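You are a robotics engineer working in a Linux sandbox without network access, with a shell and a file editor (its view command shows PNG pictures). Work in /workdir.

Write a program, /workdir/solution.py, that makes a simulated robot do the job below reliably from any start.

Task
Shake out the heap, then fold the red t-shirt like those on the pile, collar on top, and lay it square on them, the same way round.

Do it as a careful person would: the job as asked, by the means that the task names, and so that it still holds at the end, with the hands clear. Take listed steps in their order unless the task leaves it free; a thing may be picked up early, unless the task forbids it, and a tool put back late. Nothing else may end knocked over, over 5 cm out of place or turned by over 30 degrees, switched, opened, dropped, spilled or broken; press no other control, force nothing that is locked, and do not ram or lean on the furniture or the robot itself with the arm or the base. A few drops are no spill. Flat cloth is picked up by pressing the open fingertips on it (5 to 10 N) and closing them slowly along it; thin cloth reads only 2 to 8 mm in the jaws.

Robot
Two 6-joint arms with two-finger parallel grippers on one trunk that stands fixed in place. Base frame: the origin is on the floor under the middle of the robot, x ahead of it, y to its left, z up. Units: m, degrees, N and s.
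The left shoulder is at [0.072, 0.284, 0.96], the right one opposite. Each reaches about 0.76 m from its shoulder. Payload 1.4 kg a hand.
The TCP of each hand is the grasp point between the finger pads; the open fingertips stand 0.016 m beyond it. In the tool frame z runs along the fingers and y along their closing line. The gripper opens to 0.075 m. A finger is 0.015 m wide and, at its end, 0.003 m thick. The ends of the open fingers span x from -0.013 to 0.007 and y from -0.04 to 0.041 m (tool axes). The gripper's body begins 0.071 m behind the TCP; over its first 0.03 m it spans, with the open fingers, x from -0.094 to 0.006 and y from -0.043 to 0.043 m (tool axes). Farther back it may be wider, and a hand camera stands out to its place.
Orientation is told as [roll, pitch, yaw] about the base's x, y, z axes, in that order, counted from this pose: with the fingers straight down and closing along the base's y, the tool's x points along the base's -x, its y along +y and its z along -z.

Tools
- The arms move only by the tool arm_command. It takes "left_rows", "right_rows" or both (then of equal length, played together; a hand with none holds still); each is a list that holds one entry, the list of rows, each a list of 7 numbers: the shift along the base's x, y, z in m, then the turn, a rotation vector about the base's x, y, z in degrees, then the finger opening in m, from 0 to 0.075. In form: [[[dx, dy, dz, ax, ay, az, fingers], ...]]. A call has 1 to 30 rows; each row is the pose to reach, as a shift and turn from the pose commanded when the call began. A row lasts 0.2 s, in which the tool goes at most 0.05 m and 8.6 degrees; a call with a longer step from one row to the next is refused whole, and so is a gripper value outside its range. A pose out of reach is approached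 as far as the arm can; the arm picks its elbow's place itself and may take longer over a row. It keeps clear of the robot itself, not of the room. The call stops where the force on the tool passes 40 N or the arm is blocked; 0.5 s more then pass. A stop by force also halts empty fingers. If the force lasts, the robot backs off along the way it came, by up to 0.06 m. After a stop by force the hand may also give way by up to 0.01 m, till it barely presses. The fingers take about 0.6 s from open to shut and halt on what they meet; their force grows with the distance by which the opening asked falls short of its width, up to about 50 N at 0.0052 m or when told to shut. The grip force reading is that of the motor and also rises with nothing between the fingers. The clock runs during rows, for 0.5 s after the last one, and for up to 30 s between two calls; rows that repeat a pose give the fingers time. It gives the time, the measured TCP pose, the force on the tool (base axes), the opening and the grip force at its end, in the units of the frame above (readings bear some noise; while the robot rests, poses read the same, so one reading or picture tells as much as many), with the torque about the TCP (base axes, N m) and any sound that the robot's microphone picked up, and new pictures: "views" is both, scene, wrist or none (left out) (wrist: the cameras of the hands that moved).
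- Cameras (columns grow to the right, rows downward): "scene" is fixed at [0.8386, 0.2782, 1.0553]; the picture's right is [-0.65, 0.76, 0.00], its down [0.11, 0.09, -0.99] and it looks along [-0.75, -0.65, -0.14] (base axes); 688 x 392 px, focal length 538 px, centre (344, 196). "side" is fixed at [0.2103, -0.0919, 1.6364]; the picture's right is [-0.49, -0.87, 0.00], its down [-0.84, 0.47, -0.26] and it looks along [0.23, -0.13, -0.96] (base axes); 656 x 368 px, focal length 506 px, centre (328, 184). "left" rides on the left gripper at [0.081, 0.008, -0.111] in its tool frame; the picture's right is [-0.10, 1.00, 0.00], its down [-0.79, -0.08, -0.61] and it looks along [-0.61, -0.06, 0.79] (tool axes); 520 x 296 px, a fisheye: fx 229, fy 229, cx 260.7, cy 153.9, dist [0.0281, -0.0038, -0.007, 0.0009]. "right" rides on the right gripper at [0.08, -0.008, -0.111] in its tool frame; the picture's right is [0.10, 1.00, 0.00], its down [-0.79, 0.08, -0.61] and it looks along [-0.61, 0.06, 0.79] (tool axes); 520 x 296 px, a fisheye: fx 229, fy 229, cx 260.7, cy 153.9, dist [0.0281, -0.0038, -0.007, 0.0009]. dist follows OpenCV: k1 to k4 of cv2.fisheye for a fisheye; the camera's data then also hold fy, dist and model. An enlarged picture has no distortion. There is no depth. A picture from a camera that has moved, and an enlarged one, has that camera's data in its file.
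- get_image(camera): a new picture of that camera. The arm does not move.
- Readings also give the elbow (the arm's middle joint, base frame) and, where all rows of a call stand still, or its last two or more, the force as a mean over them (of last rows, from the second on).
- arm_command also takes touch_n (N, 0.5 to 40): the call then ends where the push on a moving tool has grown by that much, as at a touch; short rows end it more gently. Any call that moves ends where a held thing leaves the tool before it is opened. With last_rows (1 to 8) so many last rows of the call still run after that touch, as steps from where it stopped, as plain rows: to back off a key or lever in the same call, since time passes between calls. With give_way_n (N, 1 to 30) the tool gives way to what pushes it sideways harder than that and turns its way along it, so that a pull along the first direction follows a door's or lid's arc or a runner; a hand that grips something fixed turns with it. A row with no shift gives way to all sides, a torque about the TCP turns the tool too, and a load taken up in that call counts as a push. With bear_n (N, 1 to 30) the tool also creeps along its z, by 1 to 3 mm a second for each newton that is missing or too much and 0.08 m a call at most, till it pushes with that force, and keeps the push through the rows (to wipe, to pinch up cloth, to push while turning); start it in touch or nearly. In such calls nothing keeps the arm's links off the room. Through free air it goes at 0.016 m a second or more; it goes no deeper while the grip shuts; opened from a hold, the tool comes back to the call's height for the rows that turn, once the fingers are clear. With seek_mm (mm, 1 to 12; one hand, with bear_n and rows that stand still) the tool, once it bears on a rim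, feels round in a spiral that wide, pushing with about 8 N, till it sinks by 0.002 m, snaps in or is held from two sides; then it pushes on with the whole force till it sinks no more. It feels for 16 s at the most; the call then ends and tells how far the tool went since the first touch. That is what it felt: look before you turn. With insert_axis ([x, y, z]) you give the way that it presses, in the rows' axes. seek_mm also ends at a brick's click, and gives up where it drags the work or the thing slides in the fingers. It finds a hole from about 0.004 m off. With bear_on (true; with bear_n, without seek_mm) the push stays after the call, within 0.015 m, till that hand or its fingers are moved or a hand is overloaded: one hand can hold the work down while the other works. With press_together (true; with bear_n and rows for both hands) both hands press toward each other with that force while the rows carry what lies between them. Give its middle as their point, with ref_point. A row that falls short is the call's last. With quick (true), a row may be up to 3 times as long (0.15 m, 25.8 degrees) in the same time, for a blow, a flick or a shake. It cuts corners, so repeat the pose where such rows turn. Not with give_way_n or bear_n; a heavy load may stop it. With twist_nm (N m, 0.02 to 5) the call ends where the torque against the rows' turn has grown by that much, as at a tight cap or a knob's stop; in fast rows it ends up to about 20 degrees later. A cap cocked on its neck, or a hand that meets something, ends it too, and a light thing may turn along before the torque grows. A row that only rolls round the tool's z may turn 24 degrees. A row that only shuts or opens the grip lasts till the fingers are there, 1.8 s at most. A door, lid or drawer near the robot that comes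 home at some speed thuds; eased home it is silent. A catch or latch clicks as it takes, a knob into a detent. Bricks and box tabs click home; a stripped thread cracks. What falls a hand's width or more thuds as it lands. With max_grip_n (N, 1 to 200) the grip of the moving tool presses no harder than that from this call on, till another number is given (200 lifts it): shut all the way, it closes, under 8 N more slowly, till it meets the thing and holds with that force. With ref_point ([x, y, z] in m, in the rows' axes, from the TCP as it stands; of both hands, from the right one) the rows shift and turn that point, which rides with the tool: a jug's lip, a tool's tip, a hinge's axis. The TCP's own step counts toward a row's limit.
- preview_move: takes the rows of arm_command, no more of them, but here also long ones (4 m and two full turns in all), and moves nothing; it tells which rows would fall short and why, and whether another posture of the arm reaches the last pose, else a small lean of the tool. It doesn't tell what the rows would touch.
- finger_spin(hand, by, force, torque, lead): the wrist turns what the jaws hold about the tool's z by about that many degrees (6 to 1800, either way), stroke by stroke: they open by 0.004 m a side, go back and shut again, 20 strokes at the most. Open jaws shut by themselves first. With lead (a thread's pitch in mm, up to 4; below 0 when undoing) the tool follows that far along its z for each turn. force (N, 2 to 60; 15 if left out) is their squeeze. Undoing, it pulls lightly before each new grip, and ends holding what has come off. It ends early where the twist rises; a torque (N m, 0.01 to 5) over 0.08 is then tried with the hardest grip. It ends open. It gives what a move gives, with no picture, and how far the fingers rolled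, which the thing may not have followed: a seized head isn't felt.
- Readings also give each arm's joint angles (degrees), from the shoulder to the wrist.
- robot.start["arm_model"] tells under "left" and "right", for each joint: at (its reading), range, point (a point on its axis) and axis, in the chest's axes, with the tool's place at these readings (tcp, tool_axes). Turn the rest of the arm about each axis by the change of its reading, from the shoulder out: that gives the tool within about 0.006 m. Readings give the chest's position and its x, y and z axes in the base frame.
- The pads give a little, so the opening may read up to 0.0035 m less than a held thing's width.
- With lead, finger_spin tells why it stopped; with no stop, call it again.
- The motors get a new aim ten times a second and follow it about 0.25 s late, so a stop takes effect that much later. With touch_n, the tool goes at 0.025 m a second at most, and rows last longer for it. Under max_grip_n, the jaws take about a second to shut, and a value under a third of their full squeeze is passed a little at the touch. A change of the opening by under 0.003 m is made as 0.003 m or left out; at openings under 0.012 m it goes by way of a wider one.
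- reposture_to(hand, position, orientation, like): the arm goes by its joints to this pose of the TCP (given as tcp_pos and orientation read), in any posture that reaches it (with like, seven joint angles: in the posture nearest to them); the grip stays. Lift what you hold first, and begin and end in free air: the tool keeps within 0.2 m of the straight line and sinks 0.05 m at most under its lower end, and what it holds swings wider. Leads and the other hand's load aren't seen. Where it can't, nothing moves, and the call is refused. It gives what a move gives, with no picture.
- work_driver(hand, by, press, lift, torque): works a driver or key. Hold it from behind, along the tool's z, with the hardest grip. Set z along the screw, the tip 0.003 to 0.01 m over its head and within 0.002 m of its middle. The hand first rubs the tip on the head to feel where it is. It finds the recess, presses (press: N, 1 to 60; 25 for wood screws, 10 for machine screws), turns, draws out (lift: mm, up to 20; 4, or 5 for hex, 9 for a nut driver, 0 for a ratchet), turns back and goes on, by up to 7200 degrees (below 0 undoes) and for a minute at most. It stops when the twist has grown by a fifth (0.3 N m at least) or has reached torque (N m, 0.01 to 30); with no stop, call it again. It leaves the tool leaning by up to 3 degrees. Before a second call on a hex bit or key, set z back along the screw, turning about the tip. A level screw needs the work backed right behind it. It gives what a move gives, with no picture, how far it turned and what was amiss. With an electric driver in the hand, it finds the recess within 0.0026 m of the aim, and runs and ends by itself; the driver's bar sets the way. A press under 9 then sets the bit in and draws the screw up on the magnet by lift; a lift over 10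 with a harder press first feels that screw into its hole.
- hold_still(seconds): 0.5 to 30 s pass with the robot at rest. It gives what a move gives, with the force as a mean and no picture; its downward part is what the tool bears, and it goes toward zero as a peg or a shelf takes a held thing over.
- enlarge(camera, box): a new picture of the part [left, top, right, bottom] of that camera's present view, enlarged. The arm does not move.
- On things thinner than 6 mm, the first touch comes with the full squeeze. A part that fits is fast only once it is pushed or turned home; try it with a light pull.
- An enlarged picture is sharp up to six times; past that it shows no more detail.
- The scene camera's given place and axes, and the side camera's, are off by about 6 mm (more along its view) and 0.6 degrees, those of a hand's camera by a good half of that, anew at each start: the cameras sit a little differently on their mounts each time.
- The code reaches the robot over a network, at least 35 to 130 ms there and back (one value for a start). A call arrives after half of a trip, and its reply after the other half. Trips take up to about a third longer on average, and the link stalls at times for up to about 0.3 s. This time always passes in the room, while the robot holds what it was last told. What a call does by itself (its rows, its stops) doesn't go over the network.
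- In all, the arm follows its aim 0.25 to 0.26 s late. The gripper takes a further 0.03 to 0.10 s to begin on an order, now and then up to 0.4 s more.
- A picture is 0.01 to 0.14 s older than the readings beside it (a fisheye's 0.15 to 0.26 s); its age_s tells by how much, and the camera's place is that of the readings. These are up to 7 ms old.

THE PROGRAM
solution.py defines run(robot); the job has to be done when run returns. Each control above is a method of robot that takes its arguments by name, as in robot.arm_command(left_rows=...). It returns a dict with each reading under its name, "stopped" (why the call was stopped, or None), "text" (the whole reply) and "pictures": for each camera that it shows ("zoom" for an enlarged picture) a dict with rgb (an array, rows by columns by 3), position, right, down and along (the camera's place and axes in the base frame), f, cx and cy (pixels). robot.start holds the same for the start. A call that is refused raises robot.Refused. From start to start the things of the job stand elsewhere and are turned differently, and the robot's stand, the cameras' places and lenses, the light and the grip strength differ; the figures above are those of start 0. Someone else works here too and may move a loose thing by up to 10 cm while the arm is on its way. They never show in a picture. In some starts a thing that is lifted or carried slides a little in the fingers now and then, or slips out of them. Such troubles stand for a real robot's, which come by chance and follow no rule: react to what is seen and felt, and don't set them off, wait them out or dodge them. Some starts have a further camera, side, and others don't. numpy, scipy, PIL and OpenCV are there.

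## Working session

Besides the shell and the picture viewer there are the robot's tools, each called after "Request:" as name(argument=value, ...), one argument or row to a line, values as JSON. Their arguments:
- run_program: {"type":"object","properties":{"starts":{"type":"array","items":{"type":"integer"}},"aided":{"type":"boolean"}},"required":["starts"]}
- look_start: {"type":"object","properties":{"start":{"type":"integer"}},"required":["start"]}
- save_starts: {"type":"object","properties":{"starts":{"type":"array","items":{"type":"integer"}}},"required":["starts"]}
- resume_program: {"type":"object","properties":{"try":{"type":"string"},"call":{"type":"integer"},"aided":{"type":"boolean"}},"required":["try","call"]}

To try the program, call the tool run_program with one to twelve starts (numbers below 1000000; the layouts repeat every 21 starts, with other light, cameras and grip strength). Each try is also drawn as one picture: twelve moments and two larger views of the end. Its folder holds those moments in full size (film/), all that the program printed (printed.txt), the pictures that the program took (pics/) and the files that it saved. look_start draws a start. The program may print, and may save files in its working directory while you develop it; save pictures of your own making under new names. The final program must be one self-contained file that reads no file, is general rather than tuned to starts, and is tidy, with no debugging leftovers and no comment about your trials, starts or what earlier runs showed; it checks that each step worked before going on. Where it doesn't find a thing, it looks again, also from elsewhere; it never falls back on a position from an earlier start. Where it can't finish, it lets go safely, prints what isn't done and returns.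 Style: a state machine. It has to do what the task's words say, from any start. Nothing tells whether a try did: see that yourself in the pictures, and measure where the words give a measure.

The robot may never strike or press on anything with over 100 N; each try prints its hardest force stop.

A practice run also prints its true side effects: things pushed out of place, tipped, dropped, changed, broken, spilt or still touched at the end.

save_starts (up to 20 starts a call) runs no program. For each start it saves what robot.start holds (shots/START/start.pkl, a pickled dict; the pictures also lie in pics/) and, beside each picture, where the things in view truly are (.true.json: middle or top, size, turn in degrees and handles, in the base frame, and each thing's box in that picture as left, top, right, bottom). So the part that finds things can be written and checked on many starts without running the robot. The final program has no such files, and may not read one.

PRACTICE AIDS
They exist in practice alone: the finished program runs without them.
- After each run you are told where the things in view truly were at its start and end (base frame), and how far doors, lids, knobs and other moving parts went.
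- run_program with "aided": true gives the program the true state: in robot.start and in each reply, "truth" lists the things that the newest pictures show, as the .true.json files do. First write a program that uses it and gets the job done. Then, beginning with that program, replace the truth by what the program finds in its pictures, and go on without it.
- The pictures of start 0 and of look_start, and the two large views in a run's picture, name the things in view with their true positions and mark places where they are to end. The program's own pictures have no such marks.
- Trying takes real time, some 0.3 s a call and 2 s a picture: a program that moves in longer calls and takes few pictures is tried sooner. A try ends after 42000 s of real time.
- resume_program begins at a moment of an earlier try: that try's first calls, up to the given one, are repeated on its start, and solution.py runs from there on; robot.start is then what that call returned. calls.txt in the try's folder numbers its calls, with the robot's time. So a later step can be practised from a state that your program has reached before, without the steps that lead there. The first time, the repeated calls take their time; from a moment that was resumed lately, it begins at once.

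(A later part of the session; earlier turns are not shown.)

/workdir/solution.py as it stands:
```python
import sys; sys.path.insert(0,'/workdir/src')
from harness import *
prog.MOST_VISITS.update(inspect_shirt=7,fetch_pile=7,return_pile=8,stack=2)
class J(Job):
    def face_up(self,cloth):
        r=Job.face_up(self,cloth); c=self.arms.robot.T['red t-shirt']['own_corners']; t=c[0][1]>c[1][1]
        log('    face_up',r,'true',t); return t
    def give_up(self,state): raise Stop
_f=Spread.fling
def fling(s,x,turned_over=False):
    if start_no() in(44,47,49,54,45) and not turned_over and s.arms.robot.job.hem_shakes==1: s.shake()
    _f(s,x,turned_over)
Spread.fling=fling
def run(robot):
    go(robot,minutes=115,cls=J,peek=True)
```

```bash
cd /workdir; ls -la runs/028_start43 runs/028_start44 runs/016_start13 | head -50; cat seq.py tops.py show.py; cat src/dev.py; cat ed.py; cat /tmp/k1.py
```

```text
runs/016_start13:
total 13292
drwxr-xr-x  2 agent agent     4096 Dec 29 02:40 .
drwxr-xr-x 96 agent agent     4096 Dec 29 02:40 ..
-rw-r--r--  1 agent agent     1091 Jan  1  1970 calls.txt
-rw-r--r--  1 agent agent  1166826 Jan  1  1970 film.png
-rw-r--r--  1 agent agent     2675 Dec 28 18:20 log.txt
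-rw-r--r--  1 agent agent     1224 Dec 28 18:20 printed.txt
-rw-r--r--  1 agent agent 11187993 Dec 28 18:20 rec.pkl
-rw-r--r--  1 agent agent      581 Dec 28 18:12 solution.py
-rw-r--r--  1 agent agent   412539 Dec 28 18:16 top0.png
-rw-r--r--  1 agent agent   419105 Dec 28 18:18 top1.png
-rw-r--r--  1 agent agent   390259 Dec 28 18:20 top2.png

runs/028_start43:
total 30280
drwxr-xr-x  2 agent agent     4096 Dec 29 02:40 .
drwxr-xr-x 96 agent agent     4096 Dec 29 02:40 ..
-rw-r--r--  1 agent agent     1974 Jan  1  1970 calls.txt
-rw-r--r--  1 agent agent  1144772 Jan  1  1970 film.png
-rw-r--r--  1 agent agent    15514 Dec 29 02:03 log.txt
-rw-r--r--  1 agent agent        0 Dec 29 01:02 printed.txt
-rw-r--r--  1 agent agent 29825961 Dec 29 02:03 rec.pkl
-rw-r--r--  1 agent agent      633 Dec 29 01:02 solution.py

runs/028_start44:
total 32976
drwxr-xr-x  2 agent agent     4096 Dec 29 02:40 .
drwxr-xr-x 96 agent agent     4096 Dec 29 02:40 ..
-rw-r--r--  1 agent agent     1994 Jan  1  1970 calls.txt
-rw-r--r--  1 agent agent  1237339 Jan  1  1970 film.png
-rw-r--r--  1 agent agent    16073 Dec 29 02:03 log.txt
-rw-r--r--  1 agent agent        0 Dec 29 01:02 printed.txt
-rw-r--r--  1 agent agent 32491105 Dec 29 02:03 rec.pkl
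-rw-r--r--  1 agent agent      633 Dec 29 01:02 solution.py
"""seq.py RUN N,N.. [max per row] : one row of shirt top views per start -> view/a.jpg"""
import sys,os; sys.path.insert(0,'/workdir'); 
from tops import *
run=sys.argv[1]; K=int(sys.argv[3]) if len(sys.argv)>3 else 9; skip=int(sys.argv[4]) if len(sys.argv)>4 else 0; ims=[]
for s in sys.argv[2].split(','):
    R=f'{run}_start{s}'; txt=open(f'/workdir/runs/{R}/log.txt').read().split('\n'); calls={}; n=0
    for i,l in enumerate(txt):
        if l.startswith('#'): n=int(l[1:].split()[0])
        if 'find_cloth' in l: calls[n]=next((x.split()[1].replace('shake_by_','') for x in txt[i+1:i+9] if x.startswith(('  >','=='))),'')
    row=[]; last=None; L=load(R)
    for n,E,v in surveys(R,list(calls)):
        t=next((t for t in L[n][3].get('truth',[]) if t['name'].startswith('red')),None)
        if t and last is not None and abs(np.array(t['own_corners'])-last).max()<.01: continue
        last=t and np.array(t['own_corners']); y=0 if not t or abs(t['centre'][1])<.15 else t['centre'][1]
        top=E.top(v,CLOTH_Z,(.19,.87,y-.29,y+.29),.58/(1600//K)); im=picture(top)
        if t:
            for c,col in zip(t['own_corners']+[t['neck']],((0,255,0),(255,0,0),(0,160,0),(255,160,0),(0,255,255))): cv2.circle(im,tuple(px(top,c)),3,col,-1)
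        cv2.putText(im,f"{s} #{n} {t and t['lies_open']} {calls[n]}",(2,11),0,.4,(255,0,0),1); row.append(im)
    row=row[skip:skip+K]; ims+=row+[np.zeros_like(im)]*(K-len(row))
if os.path.exists('view/a.jpg'): os.remove('view/a.jpg')
sheet(ims,K)
"""tops.py RUN[:calls] ... [-w half] : top views of the surveys around the red cloth -> view/a.jpg"""
import sys,os; sys.path.insert(0,'/workdir/src')
from dev import *
from prog import *
def eyes_for(run):
    E=Eyes(None); L=load(run)
    if L[0][3]['t']>1: E.calibrate(load('008_start13')[0][3]); E.calibrate(load('011_start13')[1][3]); return E,L,0
    E.calibrate(L[0][3]); k=0
    for n,_,kw,r in L[1:]:
        if not r.get('pictures'): continue
        ok=E.corner is not None; E.calibrate(r); k=n
        if ok: break
    return E,L,k
def surveys(run,calls=None):
    E,L,k=eyes_for(run); S=[(n,r) for n,name,_,r in L if n>k and name=='arm_command' and 'right' in r.get('pictures',{})]
    if calls: S=[s for c in calls for s in([S[c]] if c<0 else [s for s in S if s[0]==c])]
    for n,r in S: yield n,E,E.survey(r,'right')
if __name__=='__main__':
    a=sys.argv[1:]; o=dict(w=.3,c=6,z=CLOTH_Z,p=.0025)
    while a[0].startswith('-'): o[a[0][1]]=float(a[1]); a=a[2:]
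    ims=[]
    for spec in a:
        run,*c=spec.split(':')
        for n,E,v in surveys(run,c and [int(x) for x in c[0].split(',')]):
            cl=find_cloth(E,v); x,y=(cl.points.min(0)+cl.points.max(0))/2 if cl else (.5,0); w=o['w']
            im=picture(E.top(v,o['z'],(x-w,x+w,y-w,y+w),o['p'])); cv2.putText(im,f"{run.replace('_start',':')} #{n} {x:.2f},{y:.2f}",(2,11),0,.38,(255,0,0),1); ims.append(im)
    if os.path.exists('view/a.jpg'): os.remove('view/a.jpg')
    sheet(ims,int(o['c']))
"""show.py cols width run:call:cam ...   (call may be negative or * for all; cam may be *) -> view/a.jpg"""
import sys; sys.path.insert(0,'/workdir/src')
from base import *
cols,W=int(sys.argv[1]),int(sys.argv[2]); ims=[]; cache={}
for spec in sys.argv[3:]:
    run,call,cam=spec.split(':'); L=cache.setdefault(run,None) or load(run); cache[run]=L
    S=[(n,k,c) for n,_,_,r in L for k,c in r.get('pictures',{}).items() if cam=='*' or k in cam.split(',')]
    if call!='*':
        S=[s for x in call.split(',') for s in([S[int(x)]] if int(x)<0 else [s for s in S if s[0]==int(x)])]
    for n,k,c in S:
        im=c['rgb'][...,::-1].copy(); s=W/im.shape[1]
        im=cv2.resize(im,None,fx=s,fy=s,interpolation=cv2.INTER_AREA if s<1 else cv2.INTER_CUBIC)[:,:W]
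        cv2.putText(im,f'{run} {n} {k}',(4,14),0,.45,(255,255,0),1); ims.append(im)
rows=[]
for i in range(0,len(ims),cols):
    r=ims[i:i+cols]; H=max(x.shape[0] for x in r); M=np.zeros((H,W*cols,3),np.uint8)
    for j,x in enumerate(r): M[:x.shape[0],j*W:j*W+x.shape[1]]=x
    rows.append(M)
cv2.imwrite('/workdir/view/a.jpg',np.vstack(rows))
import sys,time,pickle,re,os
sys.path.insert(0,'/workdir/src')
import numpy as np, cv2
np.set_printoptions(precision=3,suppress=True,linewidth=200)
def log(*a):
    with open('log.txt','a') as f: print(*a,file=f)
def start_no(): return int(re.search(r'start(\d+)',os.getcwd()).group(1))
class Rec:
    """Dev wrapper: logs and keeps every reply."""
    def __init__(s,robot):
        s._r=robot; s.start=robot.start; s.Refused=robot.Refused; s.n=0; s.T={}; s.job=None; s.dump('start',{},robot.start)
    def dump(s,name,kw,r):
        for t in r.get('truth',[]): s.T[t['name']]=t
        with open('rec.pkl','ab') as f: pickle.dump((s.n,name,kw,r),f)
    def __getattr__(s,name):
        def call(**kw):
            t=time.time(); r=getattr(s._r,name)(**kw); s.n+=1; s.dump(name,kw,r)
            if name=='arm_command':
                extra=[l for l in r['text'].split('\n') if l and not l.startswith(('t:','left_','right_','chest','left joint','right joint'))]
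                o=f"#{s.n} t{r['t']:.1f} {time.time()-t:.0f}s"
                for h in('left','right'):
                    if h+'_rows' in kw: o+=f" | {h[0]} {np.array(r[h+'_tcp_pos'])} F{np.array(r[h+'_force']).round().astype(int)} w{r[h+'_gripper_width']*1000:.1f} g{r[h+'_grip_force']:.0f}"
                log(o,r['stopped'] or '',*extra)
                for t in r.get('truth',[]):
                    if not kw.get('views'): break
                    if t['name'].startswith('red'): log('     truth red',t.get('centre'),t.get('own_corners'),t.get('neck'),t.get('lies_open'),t.get('top_z'))
                    else: log('     truth',t['name'][:13],t.get('centre'),t.get('yaw'),t.get('tilt'))
            return r
        return call
def load(run):
    o=[]
    with open(f'/workdir/runs/{run}/rec.pkl','rb') as f:
        while True:
            try: o.append(pickle.load(f))
            except EOFError: return o
def picture(top): return (np.clip(top.rgb[::-1,::-1,::-1],0,1.4)*180).astype(np.uint8).copy()
def px(top,p): return (np.array(top.rgb.shape[1::-1])-1-((np.asarray(p)[...,:2]-top.origin)/top.cell)[...,::-1]).round().astype(np.int32)
def sheet(ims,cols,out='/workdir/view/a.jpg'):
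    H=max(i.shape[0] for i in ims); W=max(i.shape[1] for i in ims); ims=[np.pad(i,((0,H-i.shape[0]),(0,W-i.shape[1]),(0,0))) for i in ims]
    while len(ims)%cols: ims.append(np.zeros_like(ims[0]))
    cv2.imwrite(out,np.vstack([np.hstack(ims[i:i+cols]) for i in range(0,len(ims),cols)]))
def edit(f,*pairs):
    f='/workdir/src/'+f; s=open(f).read()
    for a,b in pairs:
        if isinstance(a,tuple): i=s.index(a[0]); j=s.index(a[1],i) if a[1] else len(s); s=s[:i]+b+s[j:]
        else:
            assert a in s,(f,a); s=s.replace(a,b)
    open(f,'w').write(s)
import sys; sys.path.insert(0,'/workdir/src'); sys.path.insert(0,'/workdir')
from fake import *
f=Fake('016_start13:0'); A=Arms(f)
class C:
    offset=lambda *a:np.zeros(2)
    sleeve_hold=lambda *a:np.array([.32,.21])
    hem_corner=lambda *a:np.array([0,.16])
    inside=lambda s,t,i:np.array(t)
    tip=lambda s,d,near:np.array(near)
C=C(); J=Job(f); J.arms=A
def test(name,fn,pt=MIDDLE):
    A.path().to({'left':ASIDE['left'],'right':viewpoint(pt)},by_joints=True,opening=0.).run()
    f.bad=[]; f.close=[]; f.n=0; t=f.r['t']
    try: fn(); A.path().to({'left':ASIDE['left'],'right':viewpoint(pt)},by_joints=True,opening=0.).run(); e=''
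    except Exception as x: e=repr(x)
    print(name,'t %.0f'%(f.r['t']-t),e,'bad',len(f.bad),[(b[:3],b[3].round(2),None if b[4] is None else b[4].round()) for b in f.bad[:2]],f.close)
if __name__=='__main__':
  for e in(.2,.25,.3,.35,.4):
    J.eyes.corner=np.array([e,.35]); hx=J.hem_x; print('hem_x',hx)
    S=Frame(hx,0,0); T=lambda *p:[np.array(q) for q in p]
    def span(v):
        def st(s,most): s.half_span=min(v,most)
        Spread.stretch=st
    span(.148)
    test(' fling',lambda:J.shake_by_hem(C,T((hx+.01,.15),(hx+.01,-.15))))
    test(' turn',lambda:J.turn_over(C,T((hx+.01,.15),(hx+.01,-.15))))
    test(' swap',lambda:J.change_corners(C)); test(' draw',lambda:J.take_hem(C,T((.385,.15),(.385,-.15))).draw_to(hx))
    span(.22)
    test(' heap',lambda:J.shake_by_ends(C,[T((e+.06,-.19),(e+.135,-.35))]))
    test(' sleeves',lambda:J.shake_by_ends(C,[T((min(hx+.33,.66),.22),(min(hx+.33,.66),-.22))]))
    span(.27); test(' diag',lambda:J.shake_by_ends(C,[T((hx+.3,.22),(hx+.03,-.15))]))
    for h in HANDS: test(' fold '+h,lambda:fold_side(A,C,S,h))
    test(' half',lambda:fold_hem_to_collar(A,C,S,.085))
    test(' swing',lambda:swing_round(A,Box(.54,-.02,-4,[.102,.087]),max(.29,hx-.045)))
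    P=Box(max(.42,hx+.055),-.24,2,[.102,.087])
    test(' lay',lambda:lay_on_pile(A,Frame(max(.29,hx-.045)+.3,-.02,3),TABLE_Z,-1,P))
    test(' relay',lambda:lay_on_pile(A,P.moved([-.1,0]),PILE_TOP,1,P))
```

```bash
cd /workdir; cat runs/028_start43/log.txt | cut -c1-200 | head -90; cat coll.py fake.py
```

```text
== find_table call 0 t 0 min 0
#1 t6.0 16s | l [0.322 0.259 0.833] F[-1  0  1] w0.0 g44 | r [ 0.347 -0.031  1.344] F[ 0 -2 -3] w0.0 g44 
     truth red [0.344, -0.327, 0.774] [[0.41, -0.326, 0.742], [0.363, -0.323, 0.742], [0.315, -0.233, 0.741], [0.393, -0.4, 0.741]] [0.271, -0.327, 0.747] 0.19 0.857
     truth cardboard fla [0.528, 0.086, 0.767] -66.0 0
== park_tray call 1 t 6 min 0
#2 t9.5 9s | l [0.375 0.355 1.205] F[ 0 -2 -1] w0.0 g43 | r [ 0.347 -0.031  1.344] F[ 0 -2 -3] w0.0 g44 
     truth red [0.344, -0.327, 0.774] [[0.41, -0.326, 0.742], [0.363, -0.323, 0.742], [0.315, -0.233, 0.741], [0.393, -0.4, 0.741]] [0.271, -0.327, 0.747] 0.19 0.857
    find_tray . . -> Box([ 0.533  0.082 24.886] [0.194 0.257])
  > slide_tray . Box([  0.533   0.082 114.886] [0.257 0.194]) Frame([ 0.79 -0.39  0.  ])
#3 t18.5 19s | r [ 0.487 -0.03   0.784] F[3 0 1] w4.2 g17 
#4 t24.1 18s | r [ 0.706 -0.284  0.793] F[-4  1  1] w5.9 g13 
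#5 t25.8 5s | r [ 0.704 -0.291  0.848] F[ 0 -1 -1] w39.9 g0 
== park_tray call 5 t 26 min 1
#6 t29.8 10s | r [ 0.451 -0.296  1.347] F[ 2 -1  3] w0.0 g44 
     truth red [0.344, -0.327, 0.774] [[0.41, -0.326, 0.742], [0.363, -0.323, 0.742], [0.315, -0.233, 0.741], [0.393, -0.4, 0.741]] [0.271, -0.327, 0.747] 0.19 0.857
    find_tray . . -> Box([ 0.823 -0.374  4.781] [0.26  0.198])
== inspect_shirt call 6 t 30 min 1
#7 t31.1 3s | r [ 0.451 -0.276  1.347] F[-1 -1 -2] w0.0 g44 
     truth red [0.344, -0.327, 0.774] [[0.41, -0.326, 0.742], [0.363, -0.323, 0.742], [0.315, -0.233, 0.741], [0.393, -0.4, 0.741]] [0.271, -0.327, 0.747] 0.19 0.857
    find_cloth . . -> area 0.026 len 0.186 hem 0.00
  >> shake_by_ends . (([ 0.259 -0.264], [ 0.441 -0.402]), ([ 0.259 -0.264], [ 0.439 -0.404]), ([ 0.271 -0.252], [ 0.441 -0.402]), ([ 0.271 -0.252], [ 0.439 -0.404]), ([ 0.291 -0.238], [ 0.439 -0.404])
#8 t36.5 20s | l [ 0.265 -0.261  0.809] F[-2  7  1] w30.1 g0 | r [ 0.434 -0.398  0.812] F[ 1 -1  1] w30.1 g0 
     truth red [0.344, -0.327, 0.774] [[0.41, -0.326, 0.742], [0.363, -0.323, 0.742], [0.315, -0.233, 0.741], [0.393, -0.4, 0.741]] [0.271, -0.327, 0.747] 0.19 0.857
     truth folded yellow [0.466, -0.735, 0.771] -70.0 0
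     truth folded blue t [0.468, -0.742, 0.75] -72.0 0
     truth cardboard fla [0.811, -0.372, 0.767] -175.0 0
    offset left [ 0.266 -0.267  0.742] None
    offset right [ 0.434 -0.398  0.742] [-0.002  0.   ]
#9 t38.8 44s | l [ 0.269 -0.269  0.766] F[-4 10  5] w30.1 g0 | r [ 0.434 -0.399  0.756] F[-1  0  4] w30.1 g0 
#10 t46.3 210s | l [ 0.265 -0.256  0.77 ] F[ 2 -5 -1] w4.6 g12 | r [ 0.427 -0.395  0.783] F[-1  0 -2] w2.1 g58 
#11 t50.0 108s | l [0.451 0.124 1.263] F[ 2 -3  2] w4.2 g11 | r [ 0.448 -0.127  1.266] F[-2 -2 -7] w2.1 g56 
#12 t50.8 19s | l [0.451 0.143 1.265] F[ 1 -3  3] w4.2 g11 | r [ 0.449 -0.142  1.266] F[2 2 3] w2.1 g57 
#13 t51.5 18s | l [0.452 0.162 1.264] F[ 1 -3  4] w4.2 g11 | r [ 0.45  -0.163  1.263] F[0 2 1] w2.1 g57 
#14 t52.3 19s | l [0.453 0.183 1.265] F[ 1 -2  2] w4.2 g11 | r [ 0.449 -0.183  1.264] F[3 4 4] w2.1 g57 
#15 t53.0 19s | l [0.453 0.202 1.264] F[ 0 -3  2] w4.2 g10 | r [ 0.448 -0.202  1.263] F[3 2 3] w2.1 g57 
#16 t54.0 22s | l [0.454 0.215 1.262] F[ 0 -4 -2] w4.2 g11 | r [ 0.448 -0.215  1.263] F[-1  4 -2] w2.1 g57 
    held stretch 0.280 half_span 0.215 [-121, -66]
#18 t57.3 86s | l [0.458 0.21  1.263] F[ 0 -2  0] w4.2 g11 | r [ 0.447 -0.21   1.258] F[-1  2 -1] w2.1 g57 
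    held shake half_span 0.215 [-121, -66]
#20 t58.1 21s | l [0.46  0.218 1.263] F[ 0 -5  0] w4.2 g11 | r [ 0.448 -0.221  1.26 ] F[0 4 1] w2.1 g57 
    held stretch 0.280 half_span 0.220 [-121, -66]
#22 t63.9 131s | l [0.631 0.221 0.838] F[ 6 -2 -2] w30.1 g0 | r [ 0.632 -0.218  0.837] F[ 6  0 -2] w30.1 g0 
    held lay_away 0.276 half_span 0.220 [-121, -66]
== inspect_shirt call 22 t 64 min 13
#23 t70.5 17s | l [0.379 0.355 1.205] F[-1  0 -1] w0.0 g43 | r [ 0.347 -0.029  1.344] F[ 1  0 -1] w0.0 g43 
     truth red [0.596, 0.0, 0.746] [[0.438, -0.154, 0.749], [0.459, 0.154, 0.742], [0.645, 0.241, 0.752], [0.614, -0.221, 0.744]] [0.52, 0.012, 0.746] 0.63 0.766
    find_cloth . . -> area 0.091 len 0.268 hem 0.81
    flaw Frame([ 0.444 -0.    -3.033]) half 0.157 neck [ 0.24  -0.008] sleeves [np.float64(0.231), np.float64(0.2)] it lies in creases
  >> shake_by_hem . ([0.461 0.15 ], [ 0.445 -0.152])
#24 t76.5 16s | l [0.472 0.139 0.814] F[1 0 1] w39.9 g0 | r [ 0.454 -0.144  0.814] F[ 0 -1  1] w39.9 g0 
     truth red [0.596, 0.0, 0.746] [[0.438, -0.154, 0.749], [0.459, 0.154, 0.742], [0.645, 0.241, 0.752], [0.614, -0.221, 0.744]] [0.52, 0.012, 0.746] 0.63 0.766
     truth cardboard fla [0.811, -0.372, 0.767] -175.0 0
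    offset left [0.47  0.14  0.742] [-0.002  0.   ]
    offset right [ 0.454 -0.142  0.742] [-0.004  0.006]
#25 t78.7 27s | l [0.472 0.138 0.758] F[0 0 4] w39.9 g0 | r [ 0.454 -0.136  0.758] F[0 0 4] w39.9 g0 
#26 t86.3 205s | l [0.466 0.135 0.778] F[ 1 -1 -2] w3.2 g58 | r [ 0.448 -0.131  0.781] F[ 0  1 -2] w2.8 g57 
#27 t89.1 73s | l [0.45  0.134 1.268] F[-2  1 -4] w3.2 g57 | r [ 0.452 -0.133  1.269] F[-3 -3 -8] w2.8 g57 
#28 t89.8 20s | l [0.452 0.138 1.264] F[-1 -2  0] w3.2 g58 | r [ 0.454 -0.139  1.266] F[3 3 4] w2.8 g57 
    held stretch 0.150 half_span 0.138 [4, 4]
#30 t91.1 34s | l [0.331 0.13  1.219] F[ 2 -3  3] w3.2 g57 | r [ 0.332 -0.136  1.22 ] F[2 2 4] w2.8 g57 
#31 t93.0 56s | l [0.577 0.13  0.833] F[-2  0  2] w3.2 g57 | r [ 0.577 -0.139  0.844] F[2 2 2] w2.8 g57 
#32 t97.0 96s | l [0.284 0.14  0.835] F[ 0  0 -2] w30.1 g0 | r [ 0.285 -0.139  0.836] F[ 1 -1 -2] w29.7 g0 
    held fling 0.276 False half_span 0.138 [4, 4]
== inspect_shirt call 32 t 97 min 23
#33 t102.2 15s | l [0.375 0.355 1.204] F[0 0 1] w0.0 g44 | r [ 0.346 -0.031  1.344] F[2 1 4] w0.0 g44 
     truth red [0.506, -0.006, 0.744] [[0.279, -0.155, 0.749], [0.284, 0.143, 0.745], [0.59, 0.187, 0.741], [0.611, -0.234, 0.743]] [0.704, 0.0, 0.742] 0.95 0.771
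    find_cloth . . -> area 0.141 len 0.434 hem 0.89
    flaw Frame([ 0.284 -0.01  -0.196]) half 0.156 neck [0.42  0.012] sleeves [np.float64(0.206), np.float64(0.233)] None
    neckline . . Frame([ 0.704 -0.    -0.196]) 0.746 -> 3.5574944
    face_up False true False
== fold_left call 34 t 102 min 23
#35 t103.6 4s | r [ 0.356 -0.044  1.346] F[-2 -1 -4] w0.0 g44 
     truth red [0.506, -0.006, 0.744] [[0.279, -0.155, 0.749], [0.284, 0.143, 0.745], [0.59, 0.187, 0.741], [0.611, -0.234, 0.743]] [0.704, 0.0, 0.742] 0.95 0.771
    find_cloth . . -> area 0.140 len 0.432 hem 0.88
  > fold_side . . Frame([ 0.283 -0.014  1.885]) left
#36 t110.5 16s | l [0.602 0.177 0.81 ] F[-10   2   1] w35.0 g0 | r [0.291 0.118 0.809] F[-2 -3  0] w35.0 g0 
#37 t111.5 4s | l [0.602 0.177 0.81 ] F[-4  0 -1] w35.0 g0 | r [0.291 0.118 0.809] F[-1 -3  1] w35.0 g0 
     truth red [0.506, -0.006, 0.744] [[0.279, -0.155, 0.749], [0.284, 0.143, 0.745], [0.59, 0.187, 0.741], [0.611, -0.234, 0.743]] [0.704, 0.0, 0.742] 0.95 0.771
    offset left [0.611 0.179 0.742] [0.004 0.004]
    offset right [0.3   0.131 0.742] None
#38 t113.6 37s | l [0.614 0.18  0.762] F[0 0 3] w35.0 g0 | r [0.3   0.135 0.764] F[-2 -4  5] w35.0 g0 
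#39 t116.6 99s | l [0.611 0.18  0.764] F[ 7 -2 -1] w4.6 g10 | r [0.299 0.128 0.766] F[ 3  4 -1] w3.5 g57 
#40 t123.3 134s | l [0.375 0.232 0.918] F[-2  0 -1] w25.5 g0 | r [ 0.316 -0.212  0.896] F[ 0  0 -2] w25.5 g0 
== fold_right call 40 t 123 min 28
#41 t128.5 13s | l [0.376 0.354 1.205] F[ 0 -2  0] w0.0 g43 | r [ 0.358 -0.043  1.344] F[1 0 2] w0.0 g42 
     truth red [0.5, -0.035, 0.746] [[0.271, -0.147, 0.747], [0.293, 0.042, 0.757], [0.609, -0.005, 0.764], [0.602, -0.229, 0.745]] [0.695, 0.012, 0.742] 0.67 0.773
    find_cloth . . -> area 0.099 len 0.436 hem 0.00
starting over: a side is not folded straight
== inspect_shirt call 41 t 128 min 28
#42 t129.8 4s | r [ 0.373 -0.06   1.341] F[ 0  0 -1] w0.0 g41 
import sys,re; sys.path.insert(0,'/workdir/src')
from dev import *
from prog import *
def skeleton(h,p,R):
    q=inverse(h,p,R); s=-SIDE[h]; M=rz(s*q[0]); a=BASE[h]+M@[.02,0,0]; M=M@ry(q[1]); b=a+M@[0,0,UPPER_ARM]; M=M@ry(q[2]-90); b2=b+M@[.05,0,FOREARM_RISE]; c=b+M@[FOREARM,0,FOREARM_RISE]
    d=p-R@WRIST_TO_TCP; T=lambda *v:p+R@np.array(v,float)
    return [(a,b),(b2,c),(c,d),(d,T(-.044,0,-.08)),(T(-.044,-.02,-.07),T(-.044,.02,-.07)),(T(0,0,-.11),T(.081,0,-.111)),(T(-.03,0,-.06),T(0,0,.01))]
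def dist(A,B):
    t=np.linspace(0,1,9)[:,None]; a=np.array([p+t*(q-p) for p,q in A]); b=np.array([p+t*(q-p) for p,q in B])
    return np.linalg.norm(a[:,None,:,None]-b[None,:,None,:],axis=-1).min((2,3))
if 0:
    S=pickle.load(open('runs/014_start13/samples.pkl','rb')); X=[];Y=[]
    for G,t in S:
        if 'body' in t:
            for h in HANDS:
                for l in t.split('\n'):
                    if l.startswith(h) and 'body' in l and len(sys.argv)>1: print(h,G[h][0],inverse(h,*G[h][:2]).round(),l[22:34])
            continue
        if 'row 1' in t: continue
        X.append(dist(*[skeleton(h,*G[h][:2]) for h in HANDS])); Y.append('other arm' in t)
    X=np.array(X);Y=np.array(Y); print(len(Y),Y.sum())
    gap=lambda r:(X-r[:,None]-r[None,:]).min((1,2))
    f=lambda r:np.logaddexp(0,np.where(Y,1,-1)*gap(r)/.004).sum()+(((r-.055)/.02)**2).sum()
    r=minimize(f,np.full(7,.055),method='Powell').x; g=gap(r); print(r,((g<0)!=Y).sum(),'max gap of hits',np.sort(g[Y])[-6:],'min gap of free',np.sort(g[~Y])[:6])
RAD=np.array([0.06,0.047,0.061,0.025,0.008,0.012,0.014])
def arm_gap(G): return (dist(*[skeleton(h,*G[h][:2]) for h in HANDS])-RAD[:,None]-RAD[None,:]).min()
def body_gap(h,p,R):
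    B=np.array([[a+s*(b-a) for s in np.linspace(0,1,7)] for a,b in skeleton(h,p,R)[1:]])
    d=np.stack([np.maximum(B[...,0]-.165,0),np.maximum(np.maximum(B[...,2]-.851,.826-B[...,2]),0)],-1); return (np.linalg.norm(d,axis=-1)-np.array([.047,.038,.025,.007,.018,.014])[:,None]).min()
"""Kinematic stand-in to catch crashes and unreachable rows: python3 fake.py RUN:CALL ..."""
import sys,os,pickle,runpy,re,json,glob; sys.path.insert(0,'/workdir/src')
from dev import *
import prog; from prog import *
sys.path.insert(0,'/workdir'); from coll import arm_gap,body_gap
class Fake:
    class Refused(Exception): pass
    def __init__(s,spec):
        T={}; run,c=spec.split(':'); L=load(run); L=L[:int(c)+1] if int(c)>=0 else L; s.start={}; pics={}
        for _,_,_,r in L:
            s.start.update(r); pics.update(r.get('pictures',{}))
            for t in r.get('truth',[]): T[t['name']]=t
        pics.setdefault('zoom',pics['scene']); s.start['pictures']=pics
        s.start['truth']=list(T.values()); s.start['stopped']=None; s.start['text']=''; s.r=dict(s.start); s.t0=s.r['t']; s.p={h:read_pose(s.r,h) for h in HANDS}; s.bad=[]; s.close=[]; s.n=0
    def arm_command(s,**kw):
        r=s.r=dict(s.r); s.n+=1; seq={h:[s.p[h]]*31 for h in HANDS}
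        for h in HANDS:
            if h+'_rows' not in kw: continue
            rows=np.array(kw[h+'_rows'][0]); k=3 if kw.get('quick') else 1; prev=np.zeros(7)
            for i,w in enumerate(rows):
                assert np.linalg.norm(w[:3]-prev[:3])<=.05*k and np.linalg.norm(to_rotvec(from_rotvec(w[3:6])@from_rotvec(prev[3:6]).T))<=8.6*k,('step',h); prev=w
                p,R=s.p[h][0]+w[:3],from_rotvec(w[3:6])@s.p[h][1]
                seq[h][i]=(p,R)
                if slack(h,p,R)<0: s.bad.append((s.n,h,i,p,inverse(h,p,R)))
            s.p[h]=p,R; r[h+'_tcp_pos']=list(p); r[h+'_orientation']=list(Rotation.from_matrix(R@DOWN).as_euler('xyz',degrees=True)); r[h+'_gripper_width']=max(w[6],.003)
        ok=[i for i in range(len(rows)) if all(inverse(h,*seq[h][i]) is not None for h in HANDS)]
        if ok:
            g=min((arm_gap({h:seq[h][i] for h in HANDS}),i) for i in ok); b=min((body_gap(h,*seq[h][i]),i,h) for i in ok for h in HANDS)
            if g[0]<.025 or b[0]<.015: s.close.append(f'call {s.n} arm {g[0]:.3f}@{g[1]} body {b[0]:.3f}@{b[1]}{b[2][0]}')
        r['t']=r['t']+.2*len(rows)+.6; return r
    def __getattr__(s,n): return lambda **kw:s.r
if __name__=='__main__':
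  for spec in sys.argv[1:]:
    n=re.search(r'(\d+)(:-?\d+)?$',spec).group(1); d=f'/tmp/fake_start{n}'; os.makedirs(d,exist_ok=True); os.chdir(d); os.system('rm -f *'); f=Fake(spec)
    if os.path.exists('/tmp/patch.py'): exec(open('/tmp/patch.py').read())
    try: runpy.run_path('/workdir/solution.py')['run'](f)
    except Exception as e:
        import traceback; print(n,[l.strip()[:130] for l in traceback.format_exc().splitlines() if "File" in l or "Error" in l or 'Trouble' in l][-5:])
    print(spec,'t %.0f'%(f.r['t']-f.t0),len(f.bad),f.bad[:3],f.close)
```

```bash
cd /workdir; for s in 43 44 52 54; do grep -n -A1 -E "^== fold|fold_side" runs/028_start$s/log.txt | cut -c1-120 | grep -E "fold|#" | head -12; done; cat runs/016_start13/log.txt | cut -c1-220; cat runs/016_start13/solution.py; ls exp
```

```text
71:== fold_left call 34 t 102 min 23
72-#35 t103.6 4s | r [ 0.356 -0.044  1.346] F[-2 -1 -4] w0.0 g44 
75:  > fold_side . . Frame([ 0.283 -0.014  1.885]) left
76-#36 t110.5 16s | l [0.602 0.177 0.81 ] F[-10   2   1] w35.0 g0 | r [0.291 0.118 0.809] F[-2 -3  0] w35.0 g0 
84:== fold_right call 40 t 123 min 28
85-#41 t128.5 13s | l [0.376 0.354 1.205] F[ 0 -2  0] w0.0 g43 | r [ 0.358 -0.043  1.344] F[1 0 2] w0.0 g42 
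73:== fold_left call 36 t 107 min 27
74-#37 t108.4 5s | r [ 0.349 -0.034  1.343] F[-1  0 -2] w0.0 g40 
77:  > fold_side . . Frame([ 0.285 -0.008  3.507]) left
78-#38 t115.3 16s | l [0.605 0.193 0.812] F[-10   2  -2] w35.1 g0 | r [0.293 0.125 0.809] F[-3 -5  0] w35.1 g0 
84:== fold_left call 40 t 119 min 27
85-#41 t122.4 9s | l [0.376 0.357 1.208] F[3 0 3] w0.0 g40 | r [ 0.351 -0.033  1.344] F[0 2 4] w0.0 g40 
88:  > fold_side . . Frame([ 0.285 -0.012  3.855]) left
89-#42 t129.3 13s | l [0.603 0.193 0.813] F[-5  1  0] w35.1 g0 | r [0.292 0.118 0.808] F[-2 -6  1] w35.1 g0 
97:== fold_right call 46 t 142 min 32
98-#47 t147.6 16s | l [0.376 0.355 1.205] F[2 1 1] w0.0 g40 | r [ 0.351 -0.036  1.342] F[1 0 2] w0.0 g37 
79:== fold_left call 38 t 110 min 19
80-#39 t111.0 4s | r [ 0.375 -0.062  1.345] F[1 2 1] w0.0 g41 
83:  > fold_side . . Frame([ 0.383 -0.008  3.537]) left
84-#40 t117.7 15s | l [0.691 0.19  0.809] F[-2  0  1] w35.0 g0 | r [0.391 0.124 0.81 ] F[-1 -1  1] w35.0 g0 
93:== fold_right call 45 t 136 min 26
94-#46 t141.6 17s | l [0.377 0.355 1.204] F[ 0  0 -2] w0.0 g40 | r [ 0.375 -0.064  1.343] F[1 1 4] w0.0 g41 
97:  > fold_side . . Frame([ 0.371 -0.001  4.124]) right
98-#47 t148.1 14s | l [ 0.397 -0.138  0.811] F[ 1 -1  1] w35.0 g0 | r [ 0.694 -0.206  0.813] F[-4  0  1] w35.0 g0 
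108:== fold_right call 53 t 169 min 35
109-#54 t170.9 5s | l [0.413 0.021 0.905] F[ 0  1 -2] w25.8 g0 | r [0.583 0.021 0.964] F[ 2  0 -1] w26.8 g0  left hand o
118:== fold_right call 57 t 175 min 35
119-#58 t178.9 10s | l [0.379 0.353 1.215] F[1 0 2] w0.0 g41 | r [ 0.386 -0.08   1.351] F[2 0 1] w0.0 g40 
100:== fold_left call 49 t 142 min 32
101-#50 t143.7 4s | r [ 0.353 -0.033  1.343] F[0 2 3] w0.0 g42 
104:  > fold_side . . Frame([ 0.276 -0.016  3.341]) left
105-#51 t150.5 15s | l [0.594 0.219 0.813] F[ 4 -1  0] w35.0 g0 | r [0.286 0.115 0.808] F[-2 -4  0] w35.0 g0 
111:== fold_left call 53 t 154 min 33
112-#54 t157.6 11s | l [0.377 0.355 1.206] F[ 2 -2  1] w0.0 g44 | r [ 0.351 -0.037  1.346] F[ 0  0 -2] w0.0 g44 
115:  > fold_side . . Frame([ 0.276 -0.021  3.855]) left
116-#55 t164.4 15s | l [0.593 0.222 0.814] F[ 7 -2  0] w35.0 g0 | r [0.284 0.113 0.81 ] F[-2 -3  1] w35.0 g0 
125:== fold_right call 60 t 178 min 38
126-#61 t183.6 13s | l [0.377 0.354 1.205] F[-1  0 -3] w0.0 g44 | r [ 0.355 -0.037  1.345] F[2 1 2] w0.0 g44 
#1 t113.5 22s | l [0.595 0.153 0.824] F[-2  0 -1] w35.2 g0 | r [0.298 0.085 0.822] F[-1 -3  1] w35.2 g0 
#2 t118.0 91s | l [0.591 0.151 0.76 ] F[ 2 -1 -2] w2.4 g51 | r [0.3   0.088 0.764] F[ 1  1 -3] w3.6 g6 
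miss []
#3 t124.9 58s | l [0.466 0.106 0.899] F[ 6 -3  1] w25.2 g0 | r [ 0.308 -0.27   0.898] F[ 0  0 -1] w24.8 g0 
#4 t126.1 2s | l [0.388 0.185 0.9  ] F[ 5 -3  0] w25.2 g0 | r [ 0.308 -0.27   0.898] F[ 0  0 -2] w24.8 g0 
#5 t131.3 10s | l [0.371 0.354 1.209] F[ 0  0 -3] w0.0 g40 | r [ 0.311 -0.12   1.335] F[ 1  0 -2] w0.0 g39 
     truth [[0.289, -0.004, 0.761], [0.275, -0.189, 0.751], [0.568, -0.25, 0.741], [0.597, -0.095, 0.762]] [0.696, -0.046, 0.742] 0.69 0.776
area 0.102022
sleeve [0.299 0.193]
hem [0.005 0.138]
#7 t138.3 11s | l [ 0.278 -0.182  0.821] F[-4  8  0] w35.2 g0 | r [ 0.576 -0.248  0.827] F[6 1 1] w35.2 g0 
#8 t142.7 48s | l [ 0.281 -0.186  0.765] F[ 1 -7 -3] w2.4 g51 | r [ 0.575 -0.247  0.768] F[ 3  1 -3] w3.6 g6 
miss []
#9 t149.5 50s | l [0.312 0.168 0.899] F[ 0  0 -2] w24.4 g0 | r [ 0.381 -0.293  0.9  ] F[5 0 1] w24.4 g0 
#10 t155.0 10s | l [0.373 0.356 1.207] F[ 0 -1 -2] w0.0 g39 | r [ 0.309 -0.121  1.335] F[ 1 -1  1] w0.0 g40 
     truth [[0.28, -0.014, 0.76], [0.279, -0.067, 0.761], [0.568, -0.052, 0.756], [0.586, -0.104, 0.759]] [0.688, -0.054, 0.742] 0.49 0.776
area 0.07143
body [ 0.265 -0.046 -2.414  0.084]
#12 t158.8 5s | l [0.281 0.077 0.841] F[-1  2  1] w35.2 g0 | r [ 0.274 -0.171  0.84 ] F[1 2 0] w35.2 g0 
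#13 t164.0 52s | l [0.277 0.029 0.772] F[ 0  0 -2] w3.2 g51 | r [ 0.271 -0.121  0.773] F[ 0  0 -2] w2.4 g15 
miss []
#14 t169.9 78s | l [0.542 0.096 0.898] F[ 7 -4  0] w30.0 g0 | r [ 0.536 -0.221  0.896] F[8 1 0] w29.6 g0 
#15 t173.5 8s | l [0.371 0.353 1.209] F[-1 -2 -3] w0.0 g36 | r [ 0.309 -0.121  1.333] F[ 0  0 -2] w0.0 g39 
     truth [[0.642, -0.051, 0.745], [0.618, -0.072, 0.745], [0.525, -0.051, 0.754], [0.54, -0.106, 0.757]] [0.642, -0.058, 0.742] 0.26 0.788
area 0.035996
pack 0.20952004671757835 0.0012778107568223243 len 0.21593562913458542 wid 0.18181543850700382 0.18562033086816188
#17 t179.2 25s | l [0.255 0.228 1.039] F[0 2 0] w0.0 g36 | r [ 0.442 -0.06   0.774] F[ 1  1 -1] w64.8 g0 stopped in row 22 (right hand): the force on the tool passed its limit at 40 N (the readings are from after the sto
     truth [[0.642, -0.051, 0.745], [0.618, -0.072, 0.745], [0.525, -0.051, 0.754], [0.54, -0.106, 0.757]] [0.642, -0.058, 0.742] 0.26 0.788
import sys; sys.path.insert(0,'/workdir/src')
from e_common import *
def run(robot):
    C=Ctx(robot); A=C.A; F=Frame(.285,-.051,-.9)
    fold_side(A,F,'left',(.315,.208),(.018,.148)); o=C.look(); p=sleeve_point(o,F,'right'); log('sleeve',p)
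    l=F.local(o); q=l[l[:,0]<.1]; hem=np.array([np.percentile(q[q[:,1]<-.1,0],10)+.016,-np.percentile(q[:,1],5)-.011]); log('hem',hem)
    fold_side(A,F,'right',p,hem)
    o=C.look(); F,half=body(o,F,.09)
    G=half_fold(A,F,max(half,.08)); o=C.look(); K=pack_frame(o,G)
    pick(A,K); hang(A,K); flip(A); lay(A,C.pile); C.look(pile=True)
e2.py
e3.py
e4.py
e5.py
e_common_016.py
```

```bash
cd /workdir; python3 tops.py -w .28 -p .0014 -c 4 028_start43:35,41 028_start44:41,47 028_start52:39,46 028_start54:54,61 028_start52:58 && python3 - <<'E'
import cv2,numpy as np
a=cv2.imread('/workdir/view/a.jpg'); 
for i in range(3):
    t=cv2.resize(cv2.imread(f'/workdir/runs/016_start13/top{i}.png'),(400,400)); a[800:1200,400*(i+1):400*(i+2)]=t
cv2.imwrite('/workdir/view/a.jpg',a); print(a.shape)
E
sed -n '/^def fold_side/,/^def /p' exp/e_common_016.py
```

```text
(1203, 1604, 3)
def fold_side(A,F,h,sleeve,hem,W=.088):
    s=SIDE[h]; o=HANDS[1-HANDS.index(h)]
    def at(a,dz=0,more=0):
        c,n=np.cos(np.radians(a)),np.sin(np.radians(a)); f=lambda p,W=W:at_height(F.world([p[0],s*(W+(p[1]-W)*c-more)]),.742+dz+.7*(p[1]-W)*n)
        return {h:reach(h,f(sleeve),F.angle,15 if a==0 else 25),o:fingertips_at(o,f(hem,hem[1]-.05),F.angle+s*(58+a/15),5,28+a/20)}
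    P=A.path().fingers(.035); P.to({h:at(0,.08)[h],o:leaning(o,at_height(F.world([.02,-s*.15]),.88),0,0)},by_joints=True).to(at(0,.06),by_joints=True)
    P.run()
    log('miss',pinch(A,at(0),opening=.035,lift=.012)); P=A.path()
    for a in(50,90,130,165): P.to(at(a,.01),step=.035)
    P.to(at(180,.012,-.003)); P.by(.001*UP,opening=.025).by(.001*UP,rows=2).to(at(180,.02,.013)).by([-.01,0,.05],step=.03)
    P.to({o:leaning(o,at_height(F.world([.03,-s*.22]),.9),0,0),h:leaning(h,at_height(F.world([.22,s*.1]),.9),0,20)},by_joints=True)
    P.to({h:leaning(h,at_height(F.world([.1,s*.24]),.9),0,0)},by_joints=True); P.run()
```

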